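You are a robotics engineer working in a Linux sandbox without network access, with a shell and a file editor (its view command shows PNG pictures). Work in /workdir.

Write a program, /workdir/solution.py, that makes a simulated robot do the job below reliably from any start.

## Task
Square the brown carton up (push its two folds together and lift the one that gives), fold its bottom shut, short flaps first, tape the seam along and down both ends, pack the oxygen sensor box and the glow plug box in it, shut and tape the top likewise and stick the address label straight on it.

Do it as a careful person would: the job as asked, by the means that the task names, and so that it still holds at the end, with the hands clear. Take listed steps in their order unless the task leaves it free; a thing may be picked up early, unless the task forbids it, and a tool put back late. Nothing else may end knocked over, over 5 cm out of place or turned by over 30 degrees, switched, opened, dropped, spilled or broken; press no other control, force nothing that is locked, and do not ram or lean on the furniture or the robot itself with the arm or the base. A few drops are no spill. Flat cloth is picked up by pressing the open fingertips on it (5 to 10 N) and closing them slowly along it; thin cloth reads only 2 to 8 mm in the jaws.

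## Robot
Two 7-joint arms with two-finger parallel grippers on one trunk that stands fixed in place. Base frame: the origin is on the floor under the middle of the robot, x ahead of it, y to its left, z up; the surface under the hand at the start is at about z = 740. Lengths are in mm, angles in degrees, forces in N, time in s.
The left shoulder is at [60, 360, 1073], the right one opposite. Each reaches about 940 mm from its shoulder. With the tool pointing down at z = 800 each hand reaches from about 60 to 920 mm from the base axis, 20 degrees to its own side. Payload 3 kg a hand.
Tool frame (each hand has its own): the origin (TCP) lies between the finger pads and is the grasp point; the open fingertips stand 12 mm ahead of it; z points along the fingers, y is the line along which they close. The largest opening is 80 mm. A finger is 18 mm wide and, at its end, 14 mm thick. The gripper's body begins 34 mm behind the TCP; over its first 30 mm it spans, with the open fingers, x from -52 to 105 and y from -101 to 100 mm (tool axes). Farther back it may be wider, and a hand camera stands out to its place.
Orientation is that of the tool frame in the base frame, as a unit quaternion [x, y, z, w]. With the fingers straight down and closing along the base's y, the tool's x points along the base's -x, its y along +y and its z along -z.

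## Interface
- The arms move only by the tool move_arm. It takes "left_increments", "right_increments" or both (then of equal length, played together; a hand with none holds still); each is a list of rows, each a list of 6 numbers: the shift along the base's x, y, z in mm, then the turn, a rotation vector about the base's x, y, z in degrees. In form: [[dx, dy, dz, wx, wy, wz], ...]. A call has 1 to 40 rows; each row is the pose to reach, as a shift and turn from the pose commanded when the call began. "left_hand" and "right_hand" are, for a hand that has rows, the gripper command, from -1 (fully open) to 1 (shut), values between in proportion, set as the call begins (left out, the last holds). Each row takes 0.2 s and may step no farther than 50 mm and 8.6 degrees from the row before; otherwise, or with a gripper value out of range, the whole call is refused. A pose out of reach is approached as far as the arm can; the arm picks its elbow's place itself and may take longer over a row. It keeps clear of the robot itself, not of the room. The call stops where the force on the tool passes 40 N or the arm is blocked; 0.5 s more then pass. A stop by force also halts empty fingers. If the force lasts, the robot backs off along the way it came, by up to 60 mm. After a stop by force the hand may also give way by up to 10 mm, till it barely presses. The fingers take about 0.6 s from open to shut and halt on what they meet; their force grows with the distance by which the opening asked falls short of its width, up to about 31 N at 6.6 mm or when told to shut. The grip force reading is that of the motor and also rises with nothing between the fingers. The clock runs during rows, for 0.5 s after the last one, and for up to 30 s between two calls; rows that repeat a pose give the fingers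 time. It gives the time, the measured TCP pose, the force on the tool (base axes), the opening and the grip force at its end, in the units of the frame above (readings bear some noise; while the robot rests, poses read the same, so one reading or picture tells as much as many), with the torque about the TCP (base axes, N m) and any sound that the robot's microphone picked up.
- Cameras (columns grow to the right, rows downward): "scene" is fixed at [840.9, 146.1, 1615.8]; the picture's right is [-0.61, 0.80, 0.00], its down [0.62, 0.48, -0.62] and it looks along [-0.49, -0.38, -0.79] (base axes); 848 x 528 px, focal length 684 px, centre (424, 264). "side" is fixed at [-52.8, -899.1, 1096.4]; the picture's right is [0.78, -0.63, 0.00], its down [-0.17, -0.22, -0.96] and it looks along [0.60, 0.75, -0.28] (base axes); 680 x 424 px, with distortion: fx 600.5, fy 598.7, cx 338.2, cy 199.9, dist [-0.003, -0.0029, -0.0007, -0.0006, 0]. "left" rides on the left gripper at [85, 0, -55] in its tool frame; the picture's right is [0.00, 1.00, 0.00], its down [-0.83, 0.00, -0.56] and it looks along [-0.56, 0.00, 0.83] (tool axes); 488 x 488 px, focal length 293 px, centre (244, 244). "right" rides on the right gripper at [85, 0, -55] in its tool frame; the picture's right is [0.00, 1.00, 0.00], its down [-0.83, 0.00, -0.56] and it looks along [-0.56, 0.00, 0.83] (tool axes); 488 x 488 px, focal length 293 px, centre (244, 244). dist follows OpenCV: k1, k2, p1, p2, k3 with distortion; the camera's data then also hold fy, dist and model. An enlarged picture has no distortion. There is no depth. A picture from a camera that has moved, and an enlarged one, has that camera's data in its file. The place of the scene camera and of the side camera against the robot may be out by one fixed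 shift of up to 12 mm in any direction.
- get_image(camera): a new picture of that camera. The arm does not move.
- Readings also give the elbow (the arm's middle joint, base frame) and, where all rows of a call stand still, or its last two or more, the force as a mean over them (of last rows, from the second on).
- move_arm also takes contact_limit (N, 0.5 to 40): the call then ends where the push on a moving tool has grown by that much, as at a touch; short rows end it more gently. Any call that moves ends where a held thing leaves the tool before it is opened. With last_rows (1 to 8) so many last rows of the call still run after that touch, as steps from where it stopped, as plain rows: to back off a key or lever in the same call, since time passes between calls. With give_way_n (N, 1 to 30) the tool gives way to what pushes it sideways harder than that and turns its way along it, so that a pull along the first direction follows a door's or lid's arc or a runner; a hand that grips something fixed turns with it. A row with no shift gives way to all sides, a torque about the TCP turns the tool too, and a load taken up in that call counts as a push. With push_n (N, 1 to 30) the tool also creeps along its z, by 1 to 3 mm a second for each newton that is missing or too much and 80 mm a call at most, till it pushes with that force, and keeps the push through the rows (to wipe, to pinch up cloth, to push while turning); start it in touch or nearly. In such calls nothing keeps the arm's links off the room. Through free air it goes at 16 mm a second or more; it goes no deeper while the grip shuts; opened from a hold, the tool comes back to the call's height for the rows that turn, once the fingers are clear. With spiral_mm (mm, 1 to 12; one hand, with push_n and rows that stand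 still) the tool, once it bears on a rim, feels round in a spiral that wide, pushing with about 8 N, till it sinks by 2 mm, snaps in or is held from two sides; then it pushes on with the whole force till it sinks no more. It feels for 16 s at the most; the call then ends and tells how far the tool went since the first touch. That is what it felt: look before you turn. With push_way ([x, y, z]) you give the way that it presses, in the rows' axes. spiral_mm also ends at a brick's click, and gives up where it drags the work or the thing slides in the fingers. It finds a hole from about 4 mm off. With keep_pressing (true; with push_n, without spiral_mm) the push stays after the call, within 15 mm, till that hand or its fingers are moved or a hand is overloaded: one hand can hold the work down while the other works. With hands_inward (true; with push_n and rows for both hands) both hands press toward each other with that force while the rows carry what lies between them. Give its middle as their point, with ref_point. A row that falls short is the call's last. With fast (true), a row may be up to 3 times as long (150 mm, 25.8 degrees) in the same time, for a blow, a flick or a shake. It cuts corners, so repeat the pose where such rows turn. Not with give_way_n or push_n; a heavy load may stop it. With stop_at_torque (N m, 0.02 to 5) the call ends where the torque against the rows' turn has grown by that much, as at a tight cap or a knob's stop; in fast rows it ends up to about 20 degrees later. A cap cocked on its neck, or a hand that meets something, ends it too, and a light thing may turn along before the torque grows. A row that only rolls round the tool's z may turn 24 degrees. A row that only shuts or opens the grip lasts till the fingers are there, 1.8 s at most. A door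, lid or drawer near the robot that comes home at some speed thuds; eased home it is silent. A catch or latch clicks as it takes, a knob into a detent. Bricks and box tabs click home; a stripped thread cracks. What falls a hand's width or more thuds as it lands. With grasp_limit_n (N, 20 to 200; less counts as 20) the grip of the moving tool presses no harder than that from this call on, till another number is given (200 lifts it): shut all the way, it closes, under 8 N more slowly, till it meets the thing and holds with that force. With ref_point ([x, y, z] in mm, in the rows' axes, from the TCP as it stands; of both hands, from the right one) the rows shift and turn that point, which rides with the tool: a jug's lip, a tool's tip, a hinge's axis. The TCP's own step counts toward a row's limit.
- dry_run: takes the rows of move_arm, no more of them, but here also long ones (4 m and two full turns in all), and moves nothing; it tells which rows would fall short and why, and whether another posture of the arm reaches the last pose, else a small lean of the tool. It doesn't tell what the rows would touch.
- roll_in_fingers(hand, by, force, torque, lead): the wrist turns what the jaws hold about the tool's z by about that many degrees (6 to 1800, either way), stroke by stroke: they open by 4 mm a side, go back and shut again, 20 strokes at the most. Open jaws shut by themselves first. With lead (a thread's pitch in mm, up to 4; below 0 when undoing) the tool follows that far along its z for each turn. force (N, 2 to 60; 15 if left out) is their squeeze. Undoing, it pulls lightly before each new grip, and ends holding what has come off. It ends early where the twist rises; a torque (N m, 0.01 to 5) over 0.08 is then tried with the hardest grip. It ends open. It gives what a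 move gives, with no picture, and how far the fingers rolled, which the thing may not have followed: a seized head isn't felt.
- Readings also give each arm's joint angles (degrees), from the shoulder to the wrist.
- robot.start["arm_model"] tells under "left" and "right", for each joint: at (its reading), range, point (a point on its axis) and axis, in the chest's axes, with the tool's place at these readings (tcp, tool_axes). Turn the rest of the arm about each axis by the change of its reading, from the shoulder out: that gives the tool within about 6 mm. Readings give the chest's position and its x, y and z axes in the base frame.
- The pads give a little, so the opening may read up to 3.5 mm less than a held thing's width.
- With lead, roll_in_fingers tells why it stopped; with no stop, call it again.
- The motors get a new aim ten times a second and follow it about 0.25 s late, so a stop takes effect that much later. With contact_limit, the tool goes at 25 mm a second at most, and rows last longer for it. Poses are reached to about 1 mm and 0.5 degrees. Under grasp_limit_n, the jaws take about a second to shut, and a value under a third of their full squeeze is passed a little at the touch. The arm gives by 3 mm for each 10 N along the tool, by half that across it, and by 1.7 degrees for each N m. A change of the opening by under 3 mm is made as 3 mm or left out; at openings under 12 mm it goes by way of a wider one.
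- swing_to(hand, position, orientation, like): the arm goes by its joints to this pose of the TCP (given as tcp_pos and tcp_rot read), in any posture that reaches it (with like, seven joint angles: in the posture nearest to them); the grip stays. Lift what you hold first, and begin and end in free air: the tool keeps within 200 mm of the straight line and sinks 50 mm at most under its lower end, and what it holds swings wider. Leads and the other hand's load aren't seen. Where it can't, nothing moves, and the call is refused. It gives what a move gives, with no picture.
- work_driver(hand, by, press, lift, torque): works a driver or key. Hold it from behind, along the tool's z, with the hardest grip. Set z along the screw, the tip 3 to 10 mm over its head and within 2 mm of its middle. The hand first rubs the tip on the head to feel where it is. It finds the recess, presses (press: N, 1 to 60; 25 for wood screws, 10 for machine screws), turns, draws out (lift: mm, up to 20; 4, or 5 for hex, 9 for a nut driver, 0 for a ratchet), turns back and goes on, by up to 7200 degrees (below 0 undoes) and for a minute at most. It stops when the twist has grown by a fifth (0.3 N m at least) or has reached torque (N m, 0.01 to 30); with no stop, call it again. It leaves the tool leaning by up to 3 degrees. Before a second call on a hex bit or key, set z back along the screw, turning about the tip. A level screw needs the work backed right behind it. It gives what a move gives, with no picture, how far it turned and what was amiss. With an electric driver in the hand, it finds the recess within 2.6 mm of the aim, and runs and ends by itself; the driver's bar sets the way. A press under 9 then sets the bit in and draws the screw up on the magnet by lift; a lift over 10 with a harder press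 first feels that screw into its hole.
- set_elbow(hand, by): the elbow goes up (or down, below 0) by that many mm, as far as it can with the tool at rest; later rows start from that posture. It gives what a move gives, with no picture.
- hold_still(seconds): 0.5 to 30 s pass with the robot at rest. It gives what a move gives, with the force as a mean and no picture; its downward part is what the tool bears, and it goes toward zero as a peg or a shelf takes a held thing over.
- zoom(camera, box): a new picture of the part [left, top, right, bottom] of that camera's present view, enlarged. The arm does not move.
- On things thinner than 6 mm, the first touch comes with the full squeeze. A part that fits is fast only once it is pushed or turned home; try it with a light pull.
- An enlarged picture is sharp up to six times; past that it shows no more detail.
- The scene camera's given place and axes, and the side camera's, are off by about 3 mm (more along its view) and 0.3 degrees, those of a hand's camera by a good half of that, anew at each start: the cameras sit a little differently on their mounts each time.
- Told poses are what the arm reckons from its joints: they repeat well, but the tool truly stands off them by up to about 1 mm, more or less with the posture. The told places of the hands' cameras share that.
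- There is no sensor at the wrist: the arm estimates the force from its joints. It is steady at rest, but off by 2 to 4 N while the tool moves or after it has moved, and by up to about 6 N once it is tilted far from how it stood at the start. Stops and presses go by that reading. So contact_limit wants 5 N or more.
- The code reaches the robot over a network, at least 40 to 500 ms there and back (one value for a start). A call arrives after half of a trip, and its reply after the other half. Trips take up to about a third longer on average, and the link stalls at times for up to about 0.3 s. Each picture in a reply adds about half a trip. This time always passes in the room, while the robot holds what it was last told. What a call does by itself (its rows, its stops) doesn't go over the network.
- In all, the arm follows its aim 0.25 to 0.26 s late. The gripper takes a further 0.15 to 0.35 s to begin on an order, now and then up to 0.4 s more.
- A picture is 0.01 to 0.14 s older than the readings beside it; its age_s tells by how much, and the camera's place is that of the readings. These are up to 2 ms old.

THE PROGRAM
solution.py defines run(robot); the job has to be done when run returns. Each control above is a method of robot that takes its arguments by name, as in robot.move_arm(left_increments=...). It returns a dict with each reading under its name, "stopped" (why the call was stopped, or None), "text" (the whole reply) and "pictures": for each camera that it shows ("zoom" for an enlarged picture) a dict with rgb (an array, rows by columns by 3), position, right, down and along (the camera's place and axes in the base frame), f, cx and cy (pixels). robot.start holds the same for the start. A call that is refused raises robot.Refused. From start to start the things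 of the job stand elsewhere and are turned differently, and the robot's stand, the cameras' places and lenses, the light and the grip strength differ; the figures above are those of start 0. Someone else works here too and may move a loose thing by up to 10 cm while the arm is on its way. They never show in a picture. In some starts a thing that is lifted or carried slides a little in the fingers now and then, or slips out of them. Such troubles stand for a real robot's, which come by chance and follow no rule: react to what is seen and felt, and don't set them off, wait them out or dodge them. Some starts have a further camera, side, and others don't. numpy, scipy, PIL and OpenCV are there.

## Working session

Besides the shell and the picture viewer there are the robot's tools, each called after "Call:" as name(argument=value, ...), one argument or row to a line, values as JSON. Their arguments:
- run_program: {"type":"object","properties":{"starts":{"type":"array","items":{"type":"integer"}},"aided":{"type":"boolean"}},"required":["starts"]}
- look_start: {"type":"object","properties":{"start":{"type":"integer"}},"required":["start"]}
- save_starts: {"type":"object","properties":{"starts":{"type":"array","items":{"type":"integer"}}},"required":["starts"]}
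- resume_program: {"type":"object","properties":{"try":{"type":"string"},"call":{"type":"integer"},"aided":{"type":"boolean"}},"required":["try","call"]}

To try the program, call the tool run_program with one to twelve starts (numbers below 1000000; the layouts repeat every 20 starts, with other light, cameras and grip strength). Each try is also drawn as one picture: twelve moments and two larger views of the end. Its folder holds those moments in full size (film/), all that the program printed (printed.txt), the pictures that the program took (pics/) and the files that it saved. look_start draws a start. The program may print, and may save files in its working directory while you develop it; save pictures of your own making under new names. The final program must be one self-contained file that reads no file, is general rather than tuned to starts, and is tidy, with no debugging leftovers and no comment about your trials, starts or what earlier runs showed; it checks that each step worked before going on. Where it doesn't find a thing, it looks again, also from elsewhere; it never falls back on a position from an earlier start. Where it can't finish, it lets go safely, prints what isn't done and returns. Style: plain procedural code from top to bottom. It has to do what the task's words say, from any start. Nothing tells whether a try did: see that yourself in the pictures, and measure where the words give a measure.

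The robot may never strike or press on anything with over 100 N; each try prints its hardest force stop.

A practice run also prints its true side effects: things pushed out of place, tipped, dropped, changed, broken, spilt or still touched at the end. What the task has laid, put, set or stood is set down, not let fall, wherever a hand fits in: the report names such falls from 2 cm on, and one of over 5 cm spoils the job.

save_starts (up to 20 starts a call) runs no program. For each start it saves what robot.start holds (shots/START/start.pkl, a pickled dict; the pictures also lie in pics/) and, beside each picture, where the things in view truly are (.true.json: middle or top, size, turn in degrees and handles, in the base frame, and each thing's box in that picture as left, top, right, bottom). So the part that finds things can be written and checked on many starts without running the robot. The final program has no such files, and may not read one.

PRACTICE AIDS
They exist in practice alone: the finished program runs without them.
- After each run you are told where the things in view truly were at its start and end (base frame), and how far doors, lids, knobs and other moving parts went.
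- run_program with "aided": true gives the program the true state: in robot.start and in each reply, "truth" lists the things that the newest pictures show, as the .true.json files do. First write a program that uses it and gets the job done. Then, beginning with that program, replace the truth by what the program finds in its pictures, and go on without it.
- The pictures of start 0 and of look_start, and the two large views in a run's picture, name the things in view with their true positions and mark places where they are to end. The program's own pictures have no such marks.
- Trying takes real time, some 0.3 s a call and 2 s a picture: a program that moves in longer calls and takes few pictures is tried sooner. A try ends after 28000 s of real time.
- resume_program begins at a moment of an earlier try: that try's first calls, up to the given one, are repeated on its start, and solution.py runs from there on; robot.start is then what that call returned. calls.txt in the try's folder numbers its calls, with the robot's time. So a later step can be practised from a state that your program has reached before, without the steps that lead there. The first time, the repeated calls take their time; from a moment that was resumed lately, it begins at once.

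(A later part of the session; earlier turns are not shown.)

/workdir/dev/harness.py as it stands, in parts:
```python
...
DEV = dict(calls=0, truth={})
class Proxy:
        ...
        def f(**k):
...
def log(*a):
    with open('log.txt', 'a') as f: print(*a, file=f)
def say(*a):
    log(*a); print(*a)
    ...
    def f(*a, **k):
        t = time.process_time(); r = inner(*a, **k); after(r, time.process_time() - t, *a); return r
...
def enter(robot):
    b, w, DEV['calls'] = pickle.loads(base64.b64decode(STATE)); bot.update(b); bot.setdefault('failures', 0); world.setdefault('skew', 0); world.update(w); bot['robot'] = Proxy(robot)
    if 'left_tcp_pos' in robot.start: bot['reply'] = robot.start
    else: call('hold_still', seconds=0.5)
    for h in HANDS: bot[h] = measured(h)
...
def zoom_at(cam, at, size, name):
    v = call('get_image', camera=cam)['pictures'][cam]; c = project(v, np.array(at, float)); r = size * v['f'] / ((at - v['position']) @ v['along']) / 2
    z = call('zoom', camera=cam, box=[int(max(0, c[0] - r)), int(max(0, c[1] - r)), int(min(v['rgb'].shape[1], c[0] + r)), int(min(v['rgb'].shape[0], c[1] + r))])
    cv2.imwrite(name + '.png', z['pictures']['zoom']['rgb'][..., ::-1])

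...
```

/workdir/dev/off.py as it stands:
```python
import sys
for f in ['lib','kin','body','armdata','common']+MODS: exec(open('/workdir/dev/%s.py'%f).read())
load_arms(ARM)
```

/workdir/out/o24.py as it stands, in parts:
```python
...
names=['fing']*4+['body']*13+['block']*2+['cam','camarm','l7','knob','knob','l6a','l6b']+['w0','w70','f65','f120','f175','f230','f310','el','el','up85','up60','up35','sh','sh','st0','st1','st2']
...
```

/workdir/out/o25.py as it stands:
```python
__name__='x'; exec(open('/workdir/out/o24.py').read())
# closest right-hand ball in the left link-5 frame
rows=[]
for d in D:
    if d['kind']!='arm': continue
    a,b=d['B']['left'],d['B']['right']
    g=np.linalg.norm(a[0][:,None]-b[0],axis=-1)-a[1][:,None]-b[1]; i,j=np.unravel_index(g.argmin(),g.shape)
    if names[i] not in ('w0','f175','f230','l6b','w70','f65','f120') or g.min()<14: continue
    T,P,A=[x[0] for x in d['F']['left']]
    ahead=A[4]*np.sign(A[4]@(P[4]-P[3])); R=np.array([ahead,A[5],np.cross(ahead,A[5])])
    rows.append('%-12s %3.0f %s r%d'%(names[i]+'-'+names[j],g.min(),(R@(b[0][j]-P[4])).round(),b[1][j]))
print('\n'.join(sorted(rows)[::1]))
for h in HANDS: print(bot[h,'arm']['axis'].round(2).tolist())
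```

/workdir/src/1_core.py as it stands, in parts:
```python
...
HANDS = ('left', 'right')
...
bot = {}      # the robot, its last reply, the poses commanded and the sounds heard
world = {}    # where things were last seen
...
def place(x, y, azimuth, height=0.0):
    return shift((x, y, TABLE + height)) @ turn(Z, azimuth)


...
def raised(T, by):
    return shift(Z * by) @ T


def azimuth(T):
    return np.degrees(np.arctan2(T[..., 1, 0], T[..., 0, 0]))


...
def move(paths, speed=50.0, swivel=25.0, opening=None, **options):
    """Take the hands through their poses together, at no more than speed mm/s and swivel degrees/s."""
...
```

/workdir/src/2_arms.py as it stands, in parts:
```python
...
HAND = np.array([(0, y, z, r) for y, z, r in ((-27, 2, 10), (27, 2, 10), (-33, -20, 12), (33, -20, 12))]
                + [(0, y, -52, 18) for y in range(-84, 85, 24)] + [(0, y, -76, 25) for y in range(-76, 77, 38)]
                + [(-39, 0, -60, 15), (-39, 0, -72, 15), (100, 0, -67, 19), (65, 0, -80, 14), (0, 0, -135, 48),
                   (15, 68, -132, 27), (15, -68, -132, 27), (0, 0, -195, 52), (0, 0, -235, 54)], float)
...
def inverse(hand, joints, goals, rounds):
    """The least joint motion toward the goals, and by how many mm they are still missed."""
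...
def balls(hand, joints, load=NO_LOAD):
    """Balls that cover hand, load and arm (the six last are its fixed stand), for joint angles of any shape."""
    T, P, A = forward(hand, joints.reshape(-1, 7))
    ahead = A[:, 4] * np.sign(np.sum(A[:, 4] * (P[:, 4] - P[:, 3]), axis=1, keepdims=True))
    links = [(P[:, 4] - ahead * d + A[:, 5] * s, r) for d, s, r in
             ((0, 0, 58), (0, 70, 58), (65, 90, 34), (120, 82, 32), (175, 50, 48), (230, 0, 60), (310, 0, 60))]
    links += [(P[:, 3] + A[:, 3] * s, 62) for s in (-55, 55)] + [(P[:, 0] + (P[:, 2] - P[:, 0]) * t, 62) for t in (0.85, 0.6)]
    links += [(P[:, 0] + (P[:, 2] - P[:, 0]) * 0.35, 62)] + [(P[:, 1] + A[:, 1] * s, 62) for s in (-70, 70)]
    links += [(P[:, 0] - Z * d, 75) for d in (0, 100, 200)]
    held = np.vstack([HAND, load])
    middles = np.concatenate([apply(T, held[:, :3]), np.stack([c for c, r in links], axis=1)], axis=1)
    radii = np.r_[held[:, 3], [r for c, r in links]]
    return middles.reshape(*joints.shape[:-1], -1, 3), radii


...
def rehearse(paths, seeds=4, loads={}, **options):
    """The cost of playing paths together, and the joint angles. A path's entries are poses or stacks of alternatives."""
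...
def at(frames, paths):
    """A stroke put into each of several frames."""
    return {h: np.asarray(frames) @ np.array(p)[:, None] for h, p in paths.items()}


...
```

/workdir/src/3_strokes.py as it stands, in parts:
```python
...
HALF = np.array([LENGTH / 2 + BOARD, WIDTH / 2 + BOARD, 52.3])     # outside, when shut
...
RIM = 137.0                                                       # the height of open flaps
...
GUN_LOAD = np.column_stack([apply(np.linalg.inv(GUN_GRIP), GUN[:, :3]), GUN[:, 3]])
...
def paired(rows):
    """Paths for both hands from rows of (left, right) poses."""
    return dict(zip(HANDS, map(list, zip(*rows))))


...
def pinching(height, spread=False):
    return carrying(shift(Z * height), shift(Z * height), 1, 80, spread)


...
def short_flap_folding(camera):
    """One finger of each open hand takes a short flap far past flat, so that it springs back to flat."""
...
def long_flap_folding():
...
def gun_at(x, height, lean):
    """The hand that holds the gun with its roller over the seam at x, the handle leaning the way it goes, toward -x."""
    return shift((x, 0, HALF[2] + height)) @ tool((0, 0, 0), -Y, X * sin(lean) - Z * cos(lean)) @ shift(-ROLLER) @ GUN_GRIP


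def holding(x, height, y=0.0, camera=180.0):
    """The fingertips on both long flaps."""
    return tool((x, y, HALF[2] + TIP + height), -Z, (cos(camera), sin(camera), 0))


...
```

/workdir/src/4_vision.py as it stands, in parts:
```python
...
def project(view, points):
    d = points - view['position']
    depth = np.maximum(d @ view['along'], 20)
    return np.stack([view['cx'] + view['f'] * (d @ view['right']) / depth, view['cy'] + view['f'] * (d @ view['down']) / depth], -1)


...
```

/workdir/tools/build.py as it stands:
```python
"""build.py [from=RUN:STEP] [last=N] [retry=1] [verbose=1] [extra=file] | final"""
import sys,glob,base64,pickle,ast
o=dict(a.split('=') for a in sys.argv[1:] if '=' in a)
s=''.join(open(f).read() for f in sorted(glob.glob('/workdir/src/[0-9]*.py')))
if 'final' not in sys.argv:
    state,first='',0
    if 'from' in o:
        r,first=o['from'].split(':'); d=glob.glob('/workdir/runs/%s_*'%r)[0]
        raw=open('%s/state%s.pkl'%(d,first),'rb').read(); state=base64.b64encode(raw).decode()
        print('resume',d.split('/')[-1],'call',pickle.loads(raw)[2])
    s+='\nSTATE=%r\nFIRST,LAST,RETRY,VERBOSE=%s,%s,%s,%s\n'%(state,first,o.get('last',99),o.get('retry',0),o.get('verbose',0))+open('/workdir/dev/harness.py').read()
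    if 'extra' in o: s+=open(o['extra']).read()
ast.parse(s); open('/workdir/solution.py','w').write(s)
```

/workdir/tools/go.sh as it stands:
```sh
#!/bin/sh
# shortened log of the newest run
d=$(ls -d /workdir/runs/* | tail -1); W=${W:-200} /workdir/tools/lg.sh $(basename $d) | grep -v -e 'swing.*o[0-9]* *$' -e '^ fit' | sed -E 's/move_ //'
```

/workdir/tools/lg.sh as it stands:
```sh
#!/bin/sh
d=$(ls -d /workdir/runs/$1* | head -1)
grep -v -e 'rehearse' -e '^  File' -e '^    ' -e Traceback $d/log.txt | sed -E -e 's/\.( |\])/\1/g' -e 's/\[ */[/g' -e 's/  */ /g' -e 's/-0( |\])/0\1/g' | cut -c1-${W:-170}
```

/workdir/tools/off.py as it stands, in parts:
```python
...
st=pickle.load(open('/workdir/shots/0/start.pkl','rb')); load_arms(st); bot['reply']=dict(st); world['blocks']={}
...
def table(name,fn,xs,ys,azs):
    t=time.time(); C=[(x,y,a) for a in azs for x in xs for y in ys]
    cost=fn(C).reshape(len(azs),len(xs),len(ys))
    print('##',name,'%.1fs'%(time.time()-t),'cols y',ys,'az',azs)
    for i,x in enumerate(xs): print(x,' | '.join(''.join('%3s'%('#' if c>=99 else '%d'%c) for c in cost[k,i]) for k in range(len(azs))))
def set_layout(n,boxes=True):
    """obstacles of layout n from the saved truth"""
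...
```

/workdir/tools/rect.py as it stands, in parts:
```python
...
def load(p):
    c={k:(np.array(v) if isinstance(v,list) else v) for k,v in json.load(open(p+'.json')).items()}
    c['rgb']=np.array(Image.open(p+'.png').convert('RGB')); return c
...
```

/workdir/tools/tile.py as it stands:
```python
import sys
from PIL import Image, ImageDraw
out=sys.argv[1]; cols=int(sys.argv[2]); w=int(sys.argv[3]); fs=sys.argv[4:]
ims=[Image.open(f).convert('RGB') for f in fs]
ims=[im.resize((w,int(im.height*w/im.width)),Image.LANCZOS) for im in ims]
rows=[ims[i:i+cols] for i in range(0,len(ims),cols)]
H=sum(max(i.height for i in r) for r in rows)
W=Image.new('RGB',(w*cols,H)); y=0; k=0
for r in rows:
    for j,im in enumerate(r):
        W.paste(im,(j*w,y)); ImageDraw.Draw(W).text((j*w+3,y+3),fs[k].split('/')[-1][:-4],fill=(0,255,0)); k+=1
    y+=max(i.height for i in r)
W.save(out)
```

```bash
cd /workdir && sed -i 's/links = \[(P\[:, 4\] - ahead \* d + A\[:, 5\] \* s, r) for d, s, r in/links = [(P[:, 4] - ahead * d - A[:, 5] * s * SIDE[hand], r) for d, s, r in/' src/2_arms.py && python3 out/o24.py | head -2 && python3 out/o25.py | head -n -2
```

```text
## arm
block-body 2; block-body 4; body-cam -1; body-cam 6; cam-body -1; cam-body -1; cam-body -3; cam-body -3; cam-cam -10; cam-cam -13; cam-cam -24; cam-fing -20; camarm-fing -10; el-block 9; el-w70 -10; el-w70 -3; f120-block 4; f120-block 8; f120-block 9; f120-body 6; f120-body 7; f120-knob 8; f120-w0 -10; f120-w0 -10; f120-w0 -4; f120-w0 2; f175-block 3; f175-block 3; f175-body 7; f175-w0 -10; f175-w0 -2; f175-w0 -8; f175-w0 -8; f65-block -0; f65-block 10; f65-block 4; f65-knob 1; fing-body -2; knob-fing -15; knob-fing -23; knob-fing -5; l6a-body -3; l6a-body -3; l6a-body -4; l6a-body 0; l6a-body 2; l6a-fing -2; l6b-body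 -4; l6b-body -5; l6b-fing -7; l6b-fing -8; l6b-fing 11; l6b-fing 7; l7-body -0; l7-body -3; l7-body 2; l7-fing 9; w0-body -7; w70-block 10; w70-block 12; w70-block 13; w70-block 13; w70-body -2; w70-body -4; w70-body 1; w70-body 12; w70-body 13; w70-body 6; w70-body 7; w70-body 7; w70-body 8; w70-body 8; w70-body 8; w70-fing 1; w70-fing 16; w70-fing 16; w70-fing 2; w70-fing 7; w70-fing 8; w70-knob -5; w70-knob -5; w70-knob 21; w70-knob 21
w70-fing      16 [  15. -149.  -21.] r10
w70-fing      16 [  15. -149.  -24.] r10
w70-knob      21 [ -28. -138.  -76.] r27
w70-knob      21 [ -30. -136.  -77.] r27
```

```bash
cd /workdir && cat > out/o26.py <<'EOF'
exec(open('/workdir/tools/off.py').read())
ims=[]
for cam in ('scene','side'):
    v=st['pictures'][cam]; im=v['rgb'][...,::-1].copy(); v={k:np.array(x) if k!='model' else x for k,x in v.items()}
    if 'f' not in v: v['f']=v['fx']
    for h in HANDS:
        m,r=balls(h,np.array(st[h+'_joint angles']))
        for k in range(len(HAND),len(HAND)+7):
            d=(m[k]-v['position'])@v['along']
            if d>50: cv2.circle(im,tuple(project(v,m[k]).astype(int).tolist()),int(r[k]*v['f']/d),(0,0,255) if k-len(HAND) in (1,2,3) else (0,200,0),1)
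    ims.append(cv2.resize(im,(848,528)))
cv2.imwrite('out/t.png',np.hstack(ims))
EOF
python3 out/o26.py
```

```text
(no output)
```

View /workdir/out/t.png

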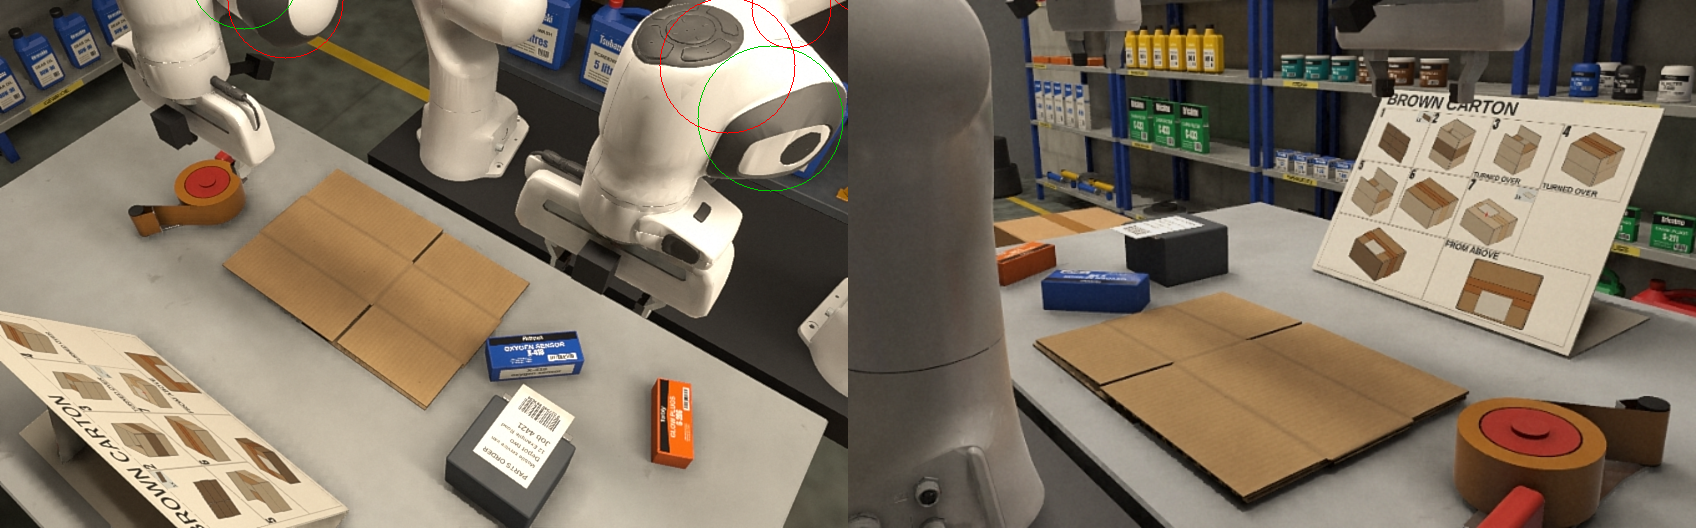

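```bash
cd /workdir && cat > out/o25.py <<'EOF'
__name__='x'; exec(open('/workdir/out/o24.py').read())
for d in D:
    if d['kind']!='body': continue
    m,r=d['B']['right']; T,P,A=[x[0] for x in d['F']['right']]
    own=np.linalg.norm(m[:-15,None]-m[-6:],axis=-1)-r[:-15,None]-r[-6:]; i,j=np.unravel_index(own.argmin(),own.shape)
    k=(np.linalg.norm(m[:-10,:2],axis=1)-r[:-10]).argmin()
    print('tcp',T[:3,3].round(),'wrist',P[4].round(),'own',names[i],names[-6:][j],own.min().round(),'| nearest axis',names[k],m[k].round(),r[k],(np.linalg.norm(m[k,:2])-r[k]).round())
# the case of run 074
b,w,_=pickle.load(open('runs/070_start5/state7.pkl','rb')); f=raised(w['carton'],RIM); print(f[:3,3],azimuth(f))
G=f@gun_at(-192,-41,62); print(G[:3,3])
q=np.array(b['reply']['right_joint angles'])[None]; q,_=inverse('right',q,G[None],20); m,r=balls('right',q[0]); print(q)
own=np.linalg.norm(m[:-15,None]-m[-6:],axis=-1)-r[:-15,None]-r[-6:]; i,j=np.unravel_index(own.argmin(),own.shape); print(names[i],names[-6:][j],own.min())
for k in range(len(HAND)-3,len(HAND)+9): print(names[k],m[k].round(),r[k])
EOF
python3 out/o25.py
```

```text
tcp [279. -93. 956.] wrist [ 224. -232. 1123.] own l6b sh 17.0 | nearest axis body [ 187. -121.  974.] 18.0 205.0
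tcp [ 155.  -36. 1007.] wrist [  70. -162. 1173.] own l6b sh 10.0 | nearest axis body [  54.  -30. 1045.] 25.0 37.0
tcp [ 395. -266. 1039.] wrist [ 212. -211. 1157.] own l6b sh 3.0 | nearest axis f230 [  10. -195. 1265.] 60.0 136.0
tcp [ 369. -350. 1031.] wrist [ 237. -520. 1098.] own l6b sh -5.0 | nearest axis knob [ 229. -349. 1083.] 27.0 390.0
tcp [ 303. -156. 1092.] wrist [  83. -153. 1139.] own l6b sh 6.0 | nearest axis w70 [  97. -130. 1203.] 58.0 104.0
tcp [ 137.   -6. 1051.] wrist [  -0. -149. 1156.] own l6b sh 5.0 | nearest axis body [  57.  -49. 1012.] 18.0 57.0
tcp [ 128.    5. 1138.] wrist [ -39.  -95. 1251.] own w70 sh 126.0 | nearest axis l7 [   5.   -7. 1194.] 48.0 -39.0
[ 520.1 -228.5  877. ] -53.00483046252708
[ 316.7   38.2 1003.1]
[[-14.2 -83.  108.9 152.9  77.8  -3.3 -38.8]]
w0 sh 145.87090041662645
knob [ 212.  -31. 1084.] 27.0
l6a [ 131.   -7. 1043.] 52.0
l6b [  93.  -16. 1051.] 54.0
w0 [113. -51. 968.] 58.0
w70 [ 92.   9. 938.] 58.0
f65 [ 25.  13. 947.] 34.0
f120 [-25.  -5. 964.] 32.0
f175 [-67. -44. 992.] 48.0
f230 [-104.  -98. 1027.] 60.0
f310 [-180. -114. 1047.] 60.0
el [-217. -191. 1137.] 62.0
el [-238. -222. 1034.] 62.0
```

```bash
cd /workdir
W=130 tools/lg.sh 070_start5 | grep -v swing | tail -32 | cut -c1-120
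```

```text
 #180 move_ L[460 -148 941] F[-2 2 11] o14 R[684 -451 982] F[4 -8 -5] o22.6 [-0.8 -0.6 0 ] 
 #181 move_ L[460 -148 941] F[-2 2 11] o14 R[683 -451 982] F[4 -10 -4] o22.6 [-0.8 -0.6 0 ] 
felt [-13 0 0]
 #182 move_ L[460 -148 941] F[-1 1 11] o14 R[654 -409 1090] F[1 -2 -5] o22.1 ['heard: rip, rip, rip'] [-0.1 -0.1 0 ] | [
 #183 move_ L[460 -148 941] F[-1 1 11] o14 R[620 -365 1118] F[0 -1 -5] o22.1 [0 -0.2 0 ] 
 #184 move_ L[460 -148 941] F[-1 1 11] o14 R[620 -364 1116] F[-1 -2 -3] o22.1 [-0.1 -0.1 -0.1] 
 #185 move_ L[460 -148 941] F[-1 1 11] o14 R[620 -364 1114] F[0 -2 -4] o22.1 [0 -0.1 0 ] 
 #186 move_ L[460 -148 941] F[-1 1 10] o14 R[620 -364 1112] F[0 -2 -1] o22.1 [-0.1 0 0 ] 
 #187 move_ L[460 -148 941] F[-1 1 11] o14 R[620 -364 1112] F[0 -3 4] o22.1 [0.2 0.2 0 ] 
 #188 move_ L[460 -148 941] F[-1 1 10] o14 R[620 -365 1112] F[0 -4 7] o22.1 [0.4 0.3 0 ] 
felt [0 0 -3]
 #189 move_ L[460 -148 941] F[0 0 10] o14 R[576 -307 1112] F[1 -2 5] o22.1 ['heard: rip, rip'] [0.1 0.3 -0.1] 
 #190 move_ L[343 139 1171] F[-1 -1 0] o14 R[575 -306 1111] F[0 -2 3] o22.1 [0.1 0.2 0 ] 
 #191 move_ L[343 139 1171] F[-1 -1 1] o14 R[485 -186 1111] F[0 -3 6] o22.1 ['heard: rip, rip, rip, rip'] [0.1 0.4 0.2] 
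 #192 move_ L[343 139 1171] F[-1 -1 1] o14 R[344 1 1035] F[0 -2 -2] o22.1 [0 0.4 0.1] | [518 -231 921] 128.0 tNone bbf=9
 #193 move_ L[508 -213 961] F[-1 0 1] o14 R[344 1 1035] F[0 -1 -2] o22.1 [0 0.4 -0.1] gap34 
 #194 move_ L[508 -213 941] F[-3 0 9] o14 R[344 1 1035] F[-1 -1 -2] o22.1 [0 0.4 -0.1] gap35 
 #195 move_ L[508 -213 941] F[-3 -1 8] o14 R[345 0 1036] F[-2 -1 -3] o22.1 [-0.1 0.3 -0.1] gap33 
 #196 move_ L[508 -213 941] F[-3 -1 8] o14 R[347 -2 1036] F[-2 -2 -2] o22.1 [0 0.3 -0.1] gap31 
 #197 move_ L[508 -213 941] F[-3 -1 8] o14 R[348 -4 1035] F[0 0 -3] o22.1 [-0.1 0.3 -0.3] gap28 
 #198 move_ L[508 -213 941] F[-3 -1 8] o14 R[349 -6 1036] F[-1 2 -2] o22.1 [0 0.4 -0.5] gap26 
 #199 move_ L[509 -213 941] F[-2 -3 7] o14 R[350 -6 1035] F[-3 2 -4] o22.1 [0.3 0.3 -0.2] gap26 | [518 -232 921] 128.0 t
 #200 move_ L[509 -214 941] F[0 -4 7] o14 R[351 -8 1036] F[-3 2 -4] o22.1 ['heard: rip'] [0.4 0.5 -0.2] gap24 
 #201 move_ L[509 -214 941] F[0 -4 7] o13 R[352 -9 1036] F[-4 3 -4] o22.1 [0.4 0.4 -0.2] gap24 | [519 -232 921] 128.0 tN
 #202 move_ L[509 -214 941] F[0 -4 7] o13 R[353 -11 1035] F[-3 3 -3] o22.6 [0.4 0.6 -0.2] gap21 
 #203 move_ L[509 -214 941] F[0 -5 7] o13 R[354 -12 1035] F[-4 5 -4] o22.9 [0.4 0.4 -0.3] gap20 
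 #204 move_ L[509 -214 941] F[0 -5 7] o13 R[355 -13 1035] F[-4 5 -3] o22.9 [0.4 0.5 -0.4] gap18 
 #205 move_ L[509 -214 941] F[0 -5 7] o13 R[355 -14 1036] F[-5 5 -3] o23.1 [0.4 0.4 -0.4] gap18 | [519 -233 921] 128.0 t
felt [8 0 0]
 #206 move_ L[509 -214 941] F[0 -5 7] o13 R[356 -14 993] F[-4 1 -3] o23.1 ['heard: rip, rip'] [0.3 0.7 -0.1] gap15 
 #207 move_ L[509 -214 941] F[0 -3 6] o13 R[319 34 1004] F[0 -1 -3] o23.1 [-0.1 0.3 -0.1] | [519 -232 921] 128.0 tNone b
 #208 move_ L[508 -212 1073] F[-1 -1 0] o14 R[319 34 1045] F[0 1 -5] o23.1 [-0.1 0 -0.4] | [518 -232 921] 128.0 tNone bb
```

```bash
cd /workdir && cat > dev/x1.py <<'EOF'
def run(robot):
    enter(robot); DEV['calls'] = 191
    try:
        f = raised(world['carton'], RIM)
        def gun(*keys, **o): move({'right': [f @ gun_at(*k) for k in keys]}, **o); log('   gun', keys[-1])
        def hold(*keys, **o): move({'left': [f @ holding(*k) for k in keys]}, **o)
        gun((-128, 10, -10), (-140, 12, -10), (-205, 12, -10), speed=30)
        zoom_at('side', (f @ [-140, 0, 50, 1])[:3], 200, 'a')
        for k in ((-205, 12, -30), (-205, 12, -40), (-205, 12, -45), (-205, 12, -50), (-205, 8, -52), (-205, 2, -52), (-205, -6, -52), (-205, -14, -52)):
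            gun(k, speed=30)
            if 'snap' in bot['heard']: break
        zoom_at('side', (f @ [-140, 0, 50, 1])[:3], 200, 'b')
        gun((-215, 60, -40), (-100, 150, -10), speed=60)
        zoom_at('side', (f @ [-140, 0, 50, 1])[:3], 200, 'c')
        zoom_at('scene', (f @ [-140, 0, 50, 1])[:3], 200, 'd')
    except Exception as e:
        say('FAILED', repr(e)); log(traceback.format_exc())
EOF
python3 tools/build.py from=070:7 verbose=2 extra=dev/x1.py
```

```text
resume 070_start5 call 208
```

Call:
resume_program(
  try="070_start5",
  call=191,
  aided=true,
)

```text
start 5: the program ran to its end; ended at 447 s after 18 calls; force stops 1, the hardest at 43 N; side effects: order gun is still touched; picture: runs/076_start5/film.png
truly, at the start (base frame, mm): brown carton middle [447.0, -182.0, 742.0], turned -97.0 degrees; oxygen sensor box middle [285.0, 34.0, 760.0], turned 179.0 degrees; brown carton inside top [402.0, -176.0, 828.0], turned -97.0 degrees; glow plug box middle [319.0, 108.0, 757.0], turned -166.0 degrees; address label middle [485.0, 40.0, 815.0], turned -90.0 degrees; label feeder middle [511.0, 40.0, 777.0], turned -90.0 degrees; brown carton back top flap middle [519.0, -362.0, 752.0], turned to 0.0 degrees (shut 90.0, open 0.0); brown carton back wall middle [425.0, -350.0, 752.0], turned to 178.0 degrees (shut 90.0, open 0.0); brown carton right top flap middle [510.0, -396.0, 745.0], turned to -0.0 degrees (shut 90.0, open 0.0); brown carton right wall middle [421.0, -385.0, 745.0], turned to 2.0 degrees (shut 90.0, open 0.0); brown carton back bottom flap middle [332.0, -338.0, 752.0], turned to 0.0 degrees (shut 90.0, open 0.0); leaflet middle [769.0, -300.0, 873.0], turned -90.0 degrees; brown carton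 front top flap middle [540.0, -193.0, 742.0], turned to 0.0 degrees (shut 90.0, open 0.0); brown carton right bottom flap middle [332.0, -374.0, 745.0], turned to -0.0 degrees (shut 90.0, open 0.0); brown carton left top flap middle [540.0, -158.0, 749.0], turned to 0.0 degrees (shut 90.0, open 0.0); brown carton left wall middle [451.0, -147.0, 749.0], turned to 2.0 degrees (shut 90.0, open 0.0)
truly, at the end (base frame, mm): brown carton middle [531.0, -148.0, 876.0], turned 115.0 degrees; oxygen sensor box middle [285.0, 34.0, 760.0], turned 179.0 degrees; brown carton inside top [452.0, -185.0, 921.0], turned 115.0 degrees; glow plug box middle [319.0, 108.0, 757.0], turned -166.0 degrees; address label middle [485.0, 40.0, 815.0], turned -90.0 degrees; red tape gun middle [506.0, -210.0, 1211.0], turned 125.0 degrees; brown carton right bottom flap middle [419.0, -113.0, 923.0], turned to 90.9 degrees (shut 90.0, open 0.0); brown carton front bottom flap middle [518.0, -154.0, 968.0], turned to 19.2 degrees (shut 90.0, open 0.0); brown carton right wall middle [401.0, -74.0, 876.0], turned to 89.7 degrees (shut 90.0, open 0.0); brown carton back bottom flap middle [399.0, -209.0, 960.0], turned to 41.3 degrees (shut 90.0, open 0.0); brown carton back wall middle [373.0, -221.0, 876.0], turned to 90.3 degrees (shut 90.0, open 0.0); brown carton left bottom flap middle [485.0, -256.0, 922.0], turned to 91.9 degrees (shut 90.0, open 0.0); brown carton right top flap middle [401.0, -75.0, 787.0], turned to 1.1 degrees (shut 90.0, open 0.0); label feeder middle [511.0, 40.0, 777.0], turned -90.0 degrees; brown carton front top flap middle [530.0, -148.0, 783.0], turned to 1.0 degrees (shut 90.0, open 0.0); brown carton left wall middle [503.0, -295.0, 876.0], turned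 to 89.7 degrees (shut 90.0, open 0.0)
truly, parts that move: brown carton back top flap turns from 90 (shut) to 0 (open) degrees: 0 at the start, -0.7 to 14 on the way, 5.5 at the end; brown carton back wall turns from 90 (shut) to 0 (open) degrees: 178 at the start, 87.8 to 178 on the way, 90.3 at the end; brown carton right top flap turns from 90 (shut) to 0 (open) degrees: -0 at the start, -0 to 1.1 on the way, 1.1 at the end; brown carton right wall turns from 90 (shut) to 0 (open) degrees: 2 at the start, 2 to 92.2 on the way, 89.7 at the end; brown carton back bottom flap turns from 90 (shut) to 0 (open) degrees: 0 at the start, 0 to 81.6 on the way, 41.3 at the end; brown carton front top flap turns from 90 (shut) to 0 (open) degrees: 0 at the start, -1 to 2.3 on the way, 1 at the end; brown carton right bottom flap turns from 90 (shut) to 0 (open) degrees: -0 at the start, -0 to 154.1 on the way, 90.9 at the end; brown carton left top flap turns from 90 (shut) to 0 (open) degrees: 0 at the start, 0 to 1 on the way, 1 at the end
```

```bash
cd /workdir && W=160 tools/go.sh | head -30; d=$(ls -d runs/* | tail -1); python3 tools/tile.py out/t.png 2 600 $(ls $d/[a-f].png)
```

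```text
 #192 L[415 -39 1054] F[-12 10 4] o14 R[438 -123 1112] F[13 -16 -5] o22.1 [0.3 0.2 0.7] gap-2 | [483 -171 921] 118.0 tNone bbf=22 fbf=29 lbf=93 lw=88 rbf=
 gun (-205, 12, -10)
 #195 L[417 -41 1054] F[-1 -3 2] o14 R[467 -162 1080] F[-1 -2 -4] o22.1 [-0.2 0 0.2] 
 gun (-205, 12, -30)
 #196 L[417 -41 1054] F[-1 -2 2] o14 R[481 -179 1058] F[0 -1 -2] o22.1 [-0.5 -0.2 0 ] | [477 -176 925] 117.0 tNone bbf=31 fbf=29 lbf=93 lw=88 rbf=90
 gun (-205, 12, -40)
 #197 L[417 -41 1054] F[-1 -2 2] o14 R[487 -187 1047] F[1 0 5] o22.1 [-1 -0.2 0.2] | [465 -188 924] 116.0 tNone bbf=47 btf=14 fbf=18 lbf=92 lw=88 rbf=96
 gun (-205, 12, -45)
 #198 L[417 -41 1054] F[-1 -2 2] o14 R[492 -194 1032] F[1 2 3] o22.1 [-0.7 -0.3 0.1] | [451 -198 921] 115.0 tNone bbf=65 btf=14 fbf=8 lbf=92 lw=88 rbf=100
 gun (-205, 12, -50)
 #199 L[417 -41 1054] F[-1 -2 2] o14 R[495 -197 1026] F[-2 -1 12] o22.1 [-1 -0.2 0 ] | [448 -200 921] 115.0 tNone bbf=71 btf=14 fbf=6 lbf=92 lw=88 rbf=104
 gun (-205, 8, -52)
 #200 L[417 -41 1054] F[0 -2 2] o14 R[495 -197 1022] F[1 -3 18] o22.1 [-0.7 -0.3 0.2] | [448 -200 921] 115.0 tNone bbf=74 btf=5 fbf=5 lbf=92 lw=89 rbf=127
 gun (-205, 2, -52)
 #201 L[417 -41 1054] F[0 -2 2] o14 R[496 -198 1015] F[4 -5 22] o22.4 [-1.2 0.3 0.6] | [444 -195 921] 114.0 tNone bbf=78 btf=6 fbf=5 lbf=92 lw=91 rbf=144
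 gun (-205, -6, -52)
 #202 L[416 -41 1054] F[-1 -2 2] o14 R[496 -198 1011] F[0 -6 30] o22.9 [-1.1 0.1 0.6] | [444 -192 921] 114.0 tNone bbf=81 btf=6 fbf=5 lbf=92 lw=92 rbf=153
 gun (-205, -14, -52)
 #205 L[417 -41 1054] F[-1 -2 2] o14 R[497 -202 1251] F[-2 0 -4] o22.1 [-0.2 -0.2 -0.2] | [452 -185 921] 115.0 tNone bbf=41 btf=6 fbf=19 lbf=92 lw=90 rbf=
 gun (-100, 150, -10)
```

View /workdir/out/t.png

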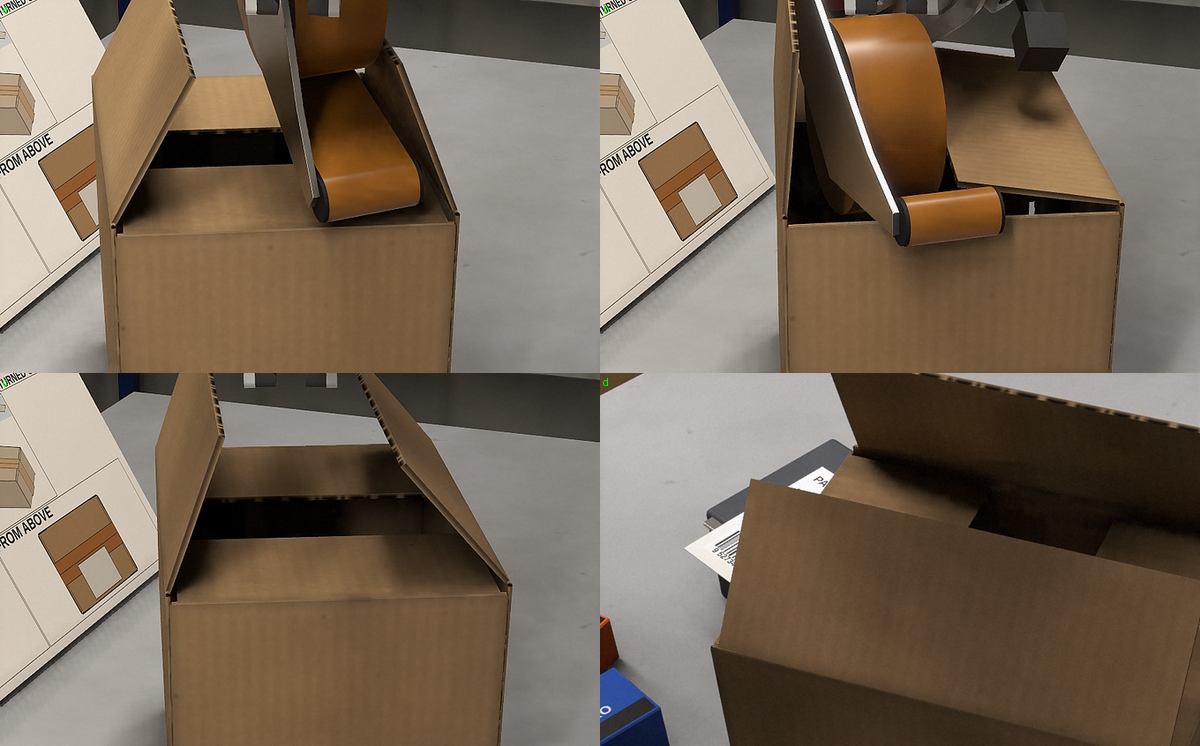

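```bash
cd /workdir && sed -n '160,192p' runs/076_start5/calls.txt | awk '{printf "%s:%s ", $1,$2}'; echo; sed -n '160,192p' runs/070_start5/calls.txt | awk '{printf "%s:%s ", $1,$2}'; ls runs/076_start5/film; head -3 runs/076_start5/log.txt | cut -c1-300
```

```text
160:371.0 161:371.1 162:371.4 163:376.7 164:379.1 165:380.0 166:382.3 167:384.1 168:386.8 169:387.9 170:388.7 171:389.6 172:390.4 173:391.3 174:392.2 175:393.1 176:393.9 177:394.8 178:395.6 179:396.5 180:397.3 181:398.2 182:405.7 183:409.7 184:410.6 185:411.4 186:412.2 187:413.1 188:414.0 189:417.3 190:419.5 191:425.1 192:429.0 
160:371.0 161:371.1 162:371.4 163:376.7 164:379.1 165:379.9 166:382.1 167:383.8 168:386.5 169:387.5 170:388.4 171:389.2 172:390.1 173:390.9 174:391.9 175:392.7 176:393.6 177:394.4 178:395.3 179:396.1 180:397.0 181:397.8 182:405.3 183:409.4 184:410.2 185:411.0 186:411.9 187:412.7 188:413.6 189:416.8 190:422.9 191:428.5 192:435.2 00_371s.png
01_371s.png
02_391s.png
03_391s.png
04_412s.png
05_412s.png
06_434s.png
07_434s.png
08_447s.png
09_447s.png
10_447s.png
11_447s.png
  #192 move_ L[ 415.  -39. 1054.] F[-12.  10.   4.] o14 R[ 438. -123. 1112.] F[ 13. -16.  -5.] o22.1  [0.3 0.2 0.7] gap-2 | [ 483. -171.  921.] 118.0 tNone bbf=22 fbf=29 lbf=93 lw=88 rbf=90
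   gun (-205, 12, -10)
  #195 move_ L[ 417.  -41. 1054.] F[-1. -3.  2.] o14 R[ 467. -162. 1080.] F[-1. -2. -4.] o22.1  [-0.2 -0.   0.2]  
```

```bash
cd /workdir && d=runs/076_start5/film; python3 tools/tile.py out/t.png 3 520 $d/01_371s.png $d/03_391s.png $d/05_412s.png; W=230 tools/lg.sh 070_start5 | grep -v swing | head -12
```

```text
 #165 move_ L[460 -149 1052] F[-1 -1 1] o80 R[715 -491 1123] F[0 -2 -5] o22.1 [-0.2 -0.2 -0.1] 
 #166 move_ L[460 -149 970] F[0 -3 9] o80 R[715 -491 1123] F[0 -2 -4] o22.1 [-0.2 -0.2 0 ] | [520 -231 921] 128.0 tNone bbf=61 fbf=57 lbf=92 lw=88 rbf=91
 #167 move_ L[461 -149 941] F[0 -2 10] o14 R[715 -491 1123] F[0 -2 -5] o22.1 [-0.2 -0.2 0 ] | [518 -232 921] 128.0 tNone bbf=90 btf=2 fbf=90 lbf=92 lw=88 rbf=91
 #168 move_ L[461 -149 941] F[0 -2 10] o14 R[697 -468 981] F[0 -3 -5] o22.1 [-0.2 -0.1 0 ] 
 #169 move_ L[461 -149 941] F[0 -2 10] o14 R[696 -465 982] F[0 -2 -4] o22.1 [-0.4 -0.1 0.1] 
 #170 move_ L[461 -149 941] F[1 -2 10] o14 R[694 -463 981] F[0 -1 -6] o22.1 [-0.1 -0.2 0 ] 
 #171 move_ L[461 -149 941] F[1 -2 10] o14 R[693 -462 981] F[2 -2 -6] o22.1 [0 -0.2 0.1] 
 #172 move_ L[461 -149 941] F[0 -2 10] o14 R[692 -460 982] F[0 -2 -6] o22.1 [0 -0.3 0 ] 
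 #173 move_ L[461 -149 941] F[0 -2 11] o14 R[690 -459 981] F[0 -4 -4] o22.1 [-0.1 -0.2 0.2] 
 #174 move_ L[461 -149 941] F[1 -2 10] o14 R[689 -458 982] F[1 -3 -4] o22.1 [-0.1 -0.3 0.2] 
 #175 move_ L[461 -149 941] F[0 -2 10] o14 R[689 -456 982] F[0 -3 -4] o22.1 [-0.3 -0.3 0.1] 
 #176 move_ L[460 -149 941] F[0 -1 11] o14 R[687 -455 981] F[2 -4 -6] o22.1 [-0.4 -0.5 0 ] 
```

View /workdir/out/t.png

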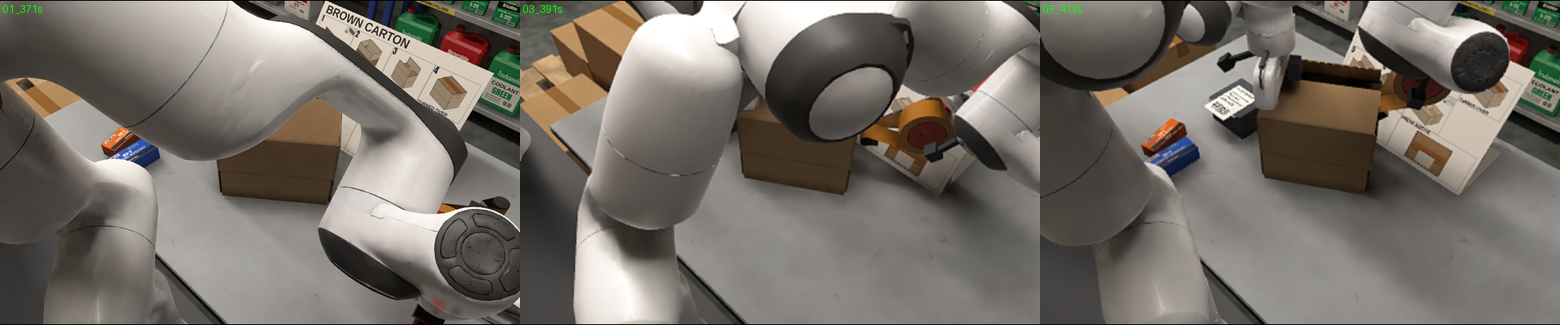

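```bash
cd /workdir && cat > out/o27.py <<'EOF'
exec(open('/workdir/tools/off.py').read())
xs,ys=(360,400,440,480,520,560,600),(-300,-220,-140)
azs=(-75,-60,-45,-30,-15,0,15,30,45,60,75,90)
def T(name,paths,H,**k): table(name+' H%d'%H,lambda C:rehearse(at([place(*c,H) for c in C],paths),**k)[0],xs,ys,azs)
def tp(l0,cam,away):
    A=(-100,0,0,cam)
    rows=[((-100,110,0,cam),(165,70,l0)),(A,(150,-55,l0)),(A,(134,-55,l0)),(A,(134,10,l0)),(A,(110,10,-10)),(A,(30,10,-10)),((-100,40,0,cam),(30,10,-10)),(away,(30,10,-10)),(away,(-205,10,-10)),(away,(-205,10,-50))]
    p=paired([(holding(*h),gun_at(*k)) for h,k in rows]); return {'right':p['right'],'left':p['left']}
set_layout(0,False)
for l0 in (-45,-25):
    p=tp(l0,180,(-250,170,250,135))
    T('right only %s'%l0,{'right':p['right']},HALF[2],loads={'right':GUN_LOAD},seeds=12)
EOF
time python3 out/o27.py
```

```text
## right only -45 H52 1.2s cols y (-300, -220, -140) az (-75, -60, -45, -30, -15, 0, 15, 30, 45, 60, 75, 90)
360   #  #  # |   #  #  # |   #  #  # |   #  # 27 |   #  #  # |   #  #  # |  54 76  # |  44 44 87 |  16  #  # |  19  #  # |  44  #  # |   0  0 76
400   #  #  # |   #  #  # |   # 28  6 |   #  #  5 |   #  #  # |   #  #  # |   #  #  # |   #  #  # |   #  #  # |  19  #  # |   #  #  # |  14 18  #
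440  24  #  # |   9 10 11 |   #  6  1 |   # 51 28 |   #  #  # |   #  #  # |   #  #  # |   #  #  # |   #  #  # |   #  #  # |   #  #  # |  63  #  #
480  10 22  # |   2  6 11 |  19 10 10 |   #  #  # |   #  #  # |   #  #  # |   #  #  # |   #  #  # |   #  #  # |   #  #  # |   #  #  # |   #  #  #
520   9 11  # |   0  3 10 |   #  #  # |   #  #  # |   #  #  # |   #  #  # |   #  #  # |   #  #  # |   #  #  # |   #  #  # |   #  #  # |   #  #  #
560  14 14  # |  25 53 63 |   #  #  # |   #  #  # |   #  #  # |   #  #  # |   #  #  # |   #  #  # |   #  #  # |   #  #  # |   #  #  # |   #  #  #
600  78 85  # |  93  #  # |   #  #  # |   #  #  # |   #  #  # |   #  #  # |   #  #  # |   #  #  # |   #  #  # |   #  #  # |   #  #  # |   #  #  #
## right only -25 H52 1.3s cols y (-300, -220, -140) az (-75, -60, -45, -30, -15, 0, 15, 30, 45, 60, 75, 90)
360   #  #  # |   #  #  # |   #  #  # |   #  # 24 |   #  #  # |   #  #  # |   6 26  # |   0  0 32 |   0 18 63 |   0 31 63 |   1 29 25 |   0  0  0
400   #  #  # |   #  #  # |   # 26  9 |   #  #  8 |   #  #  # |  10  #  # |   0  1  5 |   0  0 13 |   0 11 63 |   0 31 67 |   7 31 64 |   0  7  7
440  24  #  # |  10 10 13 |   #  5  4 |   # 68  1 |   #  #  # |  11 17 19 |  18 18 18 |  14 14 12 |   0  0  # |   0 31  # |   7 31  # |  12 31  #
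480  10 22  # |   1  9 19 |   5  0  0 |   # 25 15 |  77 98 74 |   #  #  # |   #  #  # |   #  #  # |   #  #  # |  71  #  # |   7  #  # |  16 37  #
520  14 12  # |   0  9 17 |  16 13 13 |   #  #  # |   #  #  # |   #  #  # |   #  #  # |   #  #  # |   #  #  # |   #  #  # |   #  #  # |  16  #  #
560  17 16  # |   0 11 57 |   #  #  # |   #  #  # |   #  #  # |   #  #  # |   #  #  # |   #  #  # |   #  #  # |   #  #  # |   #  #  # |   #  #  #
600  64  #  # |  42 67  # |   #  #  # |   #  #  # |   #  #  # |   #  #  # |   #  #  # |   #  #  # |   #  #  # |   #  #  # |   #  #  # |   #  #  #
real	0m3.114s
user	0m3.121s
sys	0m0.116s
```

```bash
cd /workdir && cat > out/o28.py <<'EOF'
exec(open('/workdir/tools/off.py').read())
xs,ys=(400,440,480,520,560,600),(-300,-220,-140)
azs=(-75,-60,-45,-30,-15,0,15,30,45,60,75,90,105,120,135)
def T(name,paths,H,**k): table(name+' H%d'%H,lambda C:rehearse(at([place(*c,H) for c in C],paths),**k)[0],xs,ys,azs)
set_layout(0,False)
T('long',long_flap_folding(),RIM,seeds=12)
T('spread',pinching(0,True),RIM,seeds=12)
T('short',short_flap_folding(1),RIM,seeds=12)
T('short-1',short_flap_folding(-1),RIM,seeds=12)
EOF
time python3 out/o28.py | sed 's/  #/  ./g; s/ |/|/g'
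```

```text
## long H137 3.9s cols y (-300, -220, -140) az (-75, -60, -45, -30, -15, 0, 15, 30, 45, 60, 75, 90, 105, 120, 135)
400   .  .  8|   .  . 13|   .  . 28|  43 43 10|   9 10  6|   1  2  1|   0  0  0|   0  0  0|   0  0  0|   0  0  0|   1  1  0|  27  3  1|  73 67 49|  73 98  .|   . 69 84
440   .  .  2|   . 25  5|  46 11  6|   6  7  3|   1  1  0|   0  0  0|   0  0  0|   0  0  0|   0  0  0|   0  0  0|  18  1  0|  65 23  9|  68  . 75|  61  .  .|   . 69  .
480   .  .  0|   .  .  1|   .  3  1|   0  0  0|   0  0  0|   0  0  0|   0  0  0|   0  0  0|   0  0  0|   1  0  0|  39  5  0|   . 57 33|   .  . 90|   .  .  .|   . 64 91
520   .  .  .|   .  .  0|   . 38  0|   .  0  0|   0  0  0|   0  0  0|   0  0  0|   0  0  0|   0  0  0|   5  0  0|  51 18  1|   . 63 34|   .  . 95|   .  .  .|   . 79  .
560   .  .  .|   .  .  .|   .  .  0|   .  0  0|   .  0  0|   0  0  0|   0  0  0|   0  0  0|   0  0  0|   3  0  0|  51 15  0|   . 69 30|   .  . 90|   .  .  .|   .  .  .
600   .  .  .|   .  .  .|   .  .  .|   .  .  0|   .  0  0|   .  0  0|   0  0  0|   0  0  0|   0  0  0|   1  0  0|  43  8  0|   . 69 24|   .  . 94|   .  .  .|   .  .  .
## spread H137 3.4s cols y (-300, -220, -140) az (-75, -60, -45, -30, -15, 0, 15, 30, 45, 60, 75, 90, 105, 120, 135)
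400   .  .  .|   .  . 44|   . 11 10|   . 18  7|  10 10  6|   6  6  3|   2  2  0|   0  0  0|   0  0  0|  11  1  0|  46 15 11|   . 62 42|  91  .  .|   . 87 90|   .  . 86
440   .  .  .|   .  . 40|   .  7  4|   .  7  1|  42  4  1|   1  1  0|   0  0  0|   0  0  0|   1  0  0|  15  8  2|  59 31 17|   .  . 66|  82  .  .|   . 85 97|   .  .  .
480   .  .  .|   .  . 35|   .  .  8|   .  3  0|   .  0  0|   0  0  0|   0  0  0|   0  0  0|   7  0  0|  30 13  2|   . 60 22|   .  . 69|  82  .  .|   .  .  .|   .  .  .
520   .  .  .|   .  .  .|   .  . 12|   .  .  0|   .  2  0|   .  0  0|   0  0  0|   0  0  0|   8  0  0|  44 12  1|   . 59 18|   .  . 74|   .  .  .|   .  .  .|   .  .  .
560   .  .  .|   .  .  .|   .  .  .|   .  . 69|   .  .  0|   .  0  0|   .  0  0|   0  0  0|   5  0  0|  35 11  1|   . 56 18|   .  . 76|   .  .  .|   .  .  .|   .  .  .
600   .  .  .|   .  .  .|   .  .  .|   .  .  .|   .  .  .|   .  .  0|   .  0  0|   .  0  0|   4  0  0|  25 10  0|  85 50 19|   .  . 87|   .  .  .|   .  .  .|   .  .  .
## short H137 4.4s cols y (-300, -220, -140) az (-75, -60, -45, -30, -15, 0, 15, 30, 45, 60, 75, 90, 105, 120, 135)
400   .  .  .|   .  .  .|   .  .  .|   .  .  .|   .  .  .|   .  . 11|   .  .  .|   .  .  .|  14  . 11|   6 10  8|   0  1  1|   0  0  0|   0  0  0|   0  0  0|   6  1  0
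440   .  .  .|   .  .  .|   .  .  .|   .  .  .|   .  .  .|   .  .  .|   .  . 10|   . 76 10|   . 10  6|   0  2  1|   0  0  0|   0  0  0|   0  0  0|   1  0  0|  12  1  0
480   .  .  .|   .  .  .|   .  .  .|   .  .  .|   .  .  .|   .  .  .|   .  .  .|   .  .  3|   .  1  0|   .  0  0|   0  0  0|   0  0  0|   0  0  0|   0  0  0|  11  1  0
520   .  .  .|   .  .  .|   .  .  .|   .  .  .|   .  .  .|   .  .  .|   .  .  .|   .  .  .|   .  .  0|   .  0  0|  63  0  0|   0  0  0|   0  0  0|   0  0  0|   7  0  0
560   .  .  .|   .  .  .|   .  .  .|   .  .  .|   .  .  .|   .  .  .|   .  .  .|   .  .  .|   .  . 84|   .  .  0|   .  0  0|  22  0  0|   0  0  0|   0  0  0|   2  0  0
600   .  .  .|   .  .  .|   .  .  .|   .  .  .|   .  .  .|   .  .  .|   .  .  .|   .  .  .|   .  .  .|   .  .  0|   .  .  0|   .  0  0|  70  0  0|   0  0  0|   4  3  3
## short-1 H137 4.8s cols y (-300, -220, -140) az (-75, -60, -45, -30, -15, 0, 15, 30, 45, 60, 75, 90, 105, 120, 135)
400   .  .  .|   .  .  .|   .  .  .|   .  .  .|   .  .  .|   .  . 15|   .  . 15|   .  . 76|   .  .  .|   .  .  .|  11 11 11|   4  3  2|   1  0  0|  11  4  0|   9 10 41
440   .  .  .|   .  .  .|   .  .  .|   .  .  .|   .  .  .|   .  .  .|   . 60 12|   .  . 13|   . 85 12|  11 16  7|   1  3  2|   0  0  0|   3  0  0|  11 10  1|  11 11 72
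480   .  .  .|   .  .  .|   .  .  .|   .  .  .|   .  .  .|   .  .  .|   .  . 11|   . 10  7|   8  7  3|   1  2  1|   0  0  0|   0  0  0|   9  0  0|  11 29  1|  11 10 20
520   .  .  .|   .  .  .|   .  .  .|   .  .  .|   .  .  .|   .  .  .|   .  . 90|   . 60  6|  93  1  0|   0  0  0|   0  0  0|   0  0  0|  10  0  0|  11 48  1|  11 11 10
560   .  .  .|   .  .  .|   .  .  .|   .  .  .|   .  .  .|   .  .  .|   .  .  .|   .  .  8|   .  0  0|  61  0  0|   0  0  0|   0  0  0|  37  0  0|  10 12  1|  11  8  2
600   .  .  .|   .  .  .|   .  .  .|   .  .  .|   .  .  .|   .  .  .|   .  .  .|   .  .  .|   .  .  0|   .  0  0|  92  0  0|   0  0  0|   1  0  0|   2  1  1|  11  9  2
real	0m16.925s
user	0m15.876s
sys	0m1.211s
```

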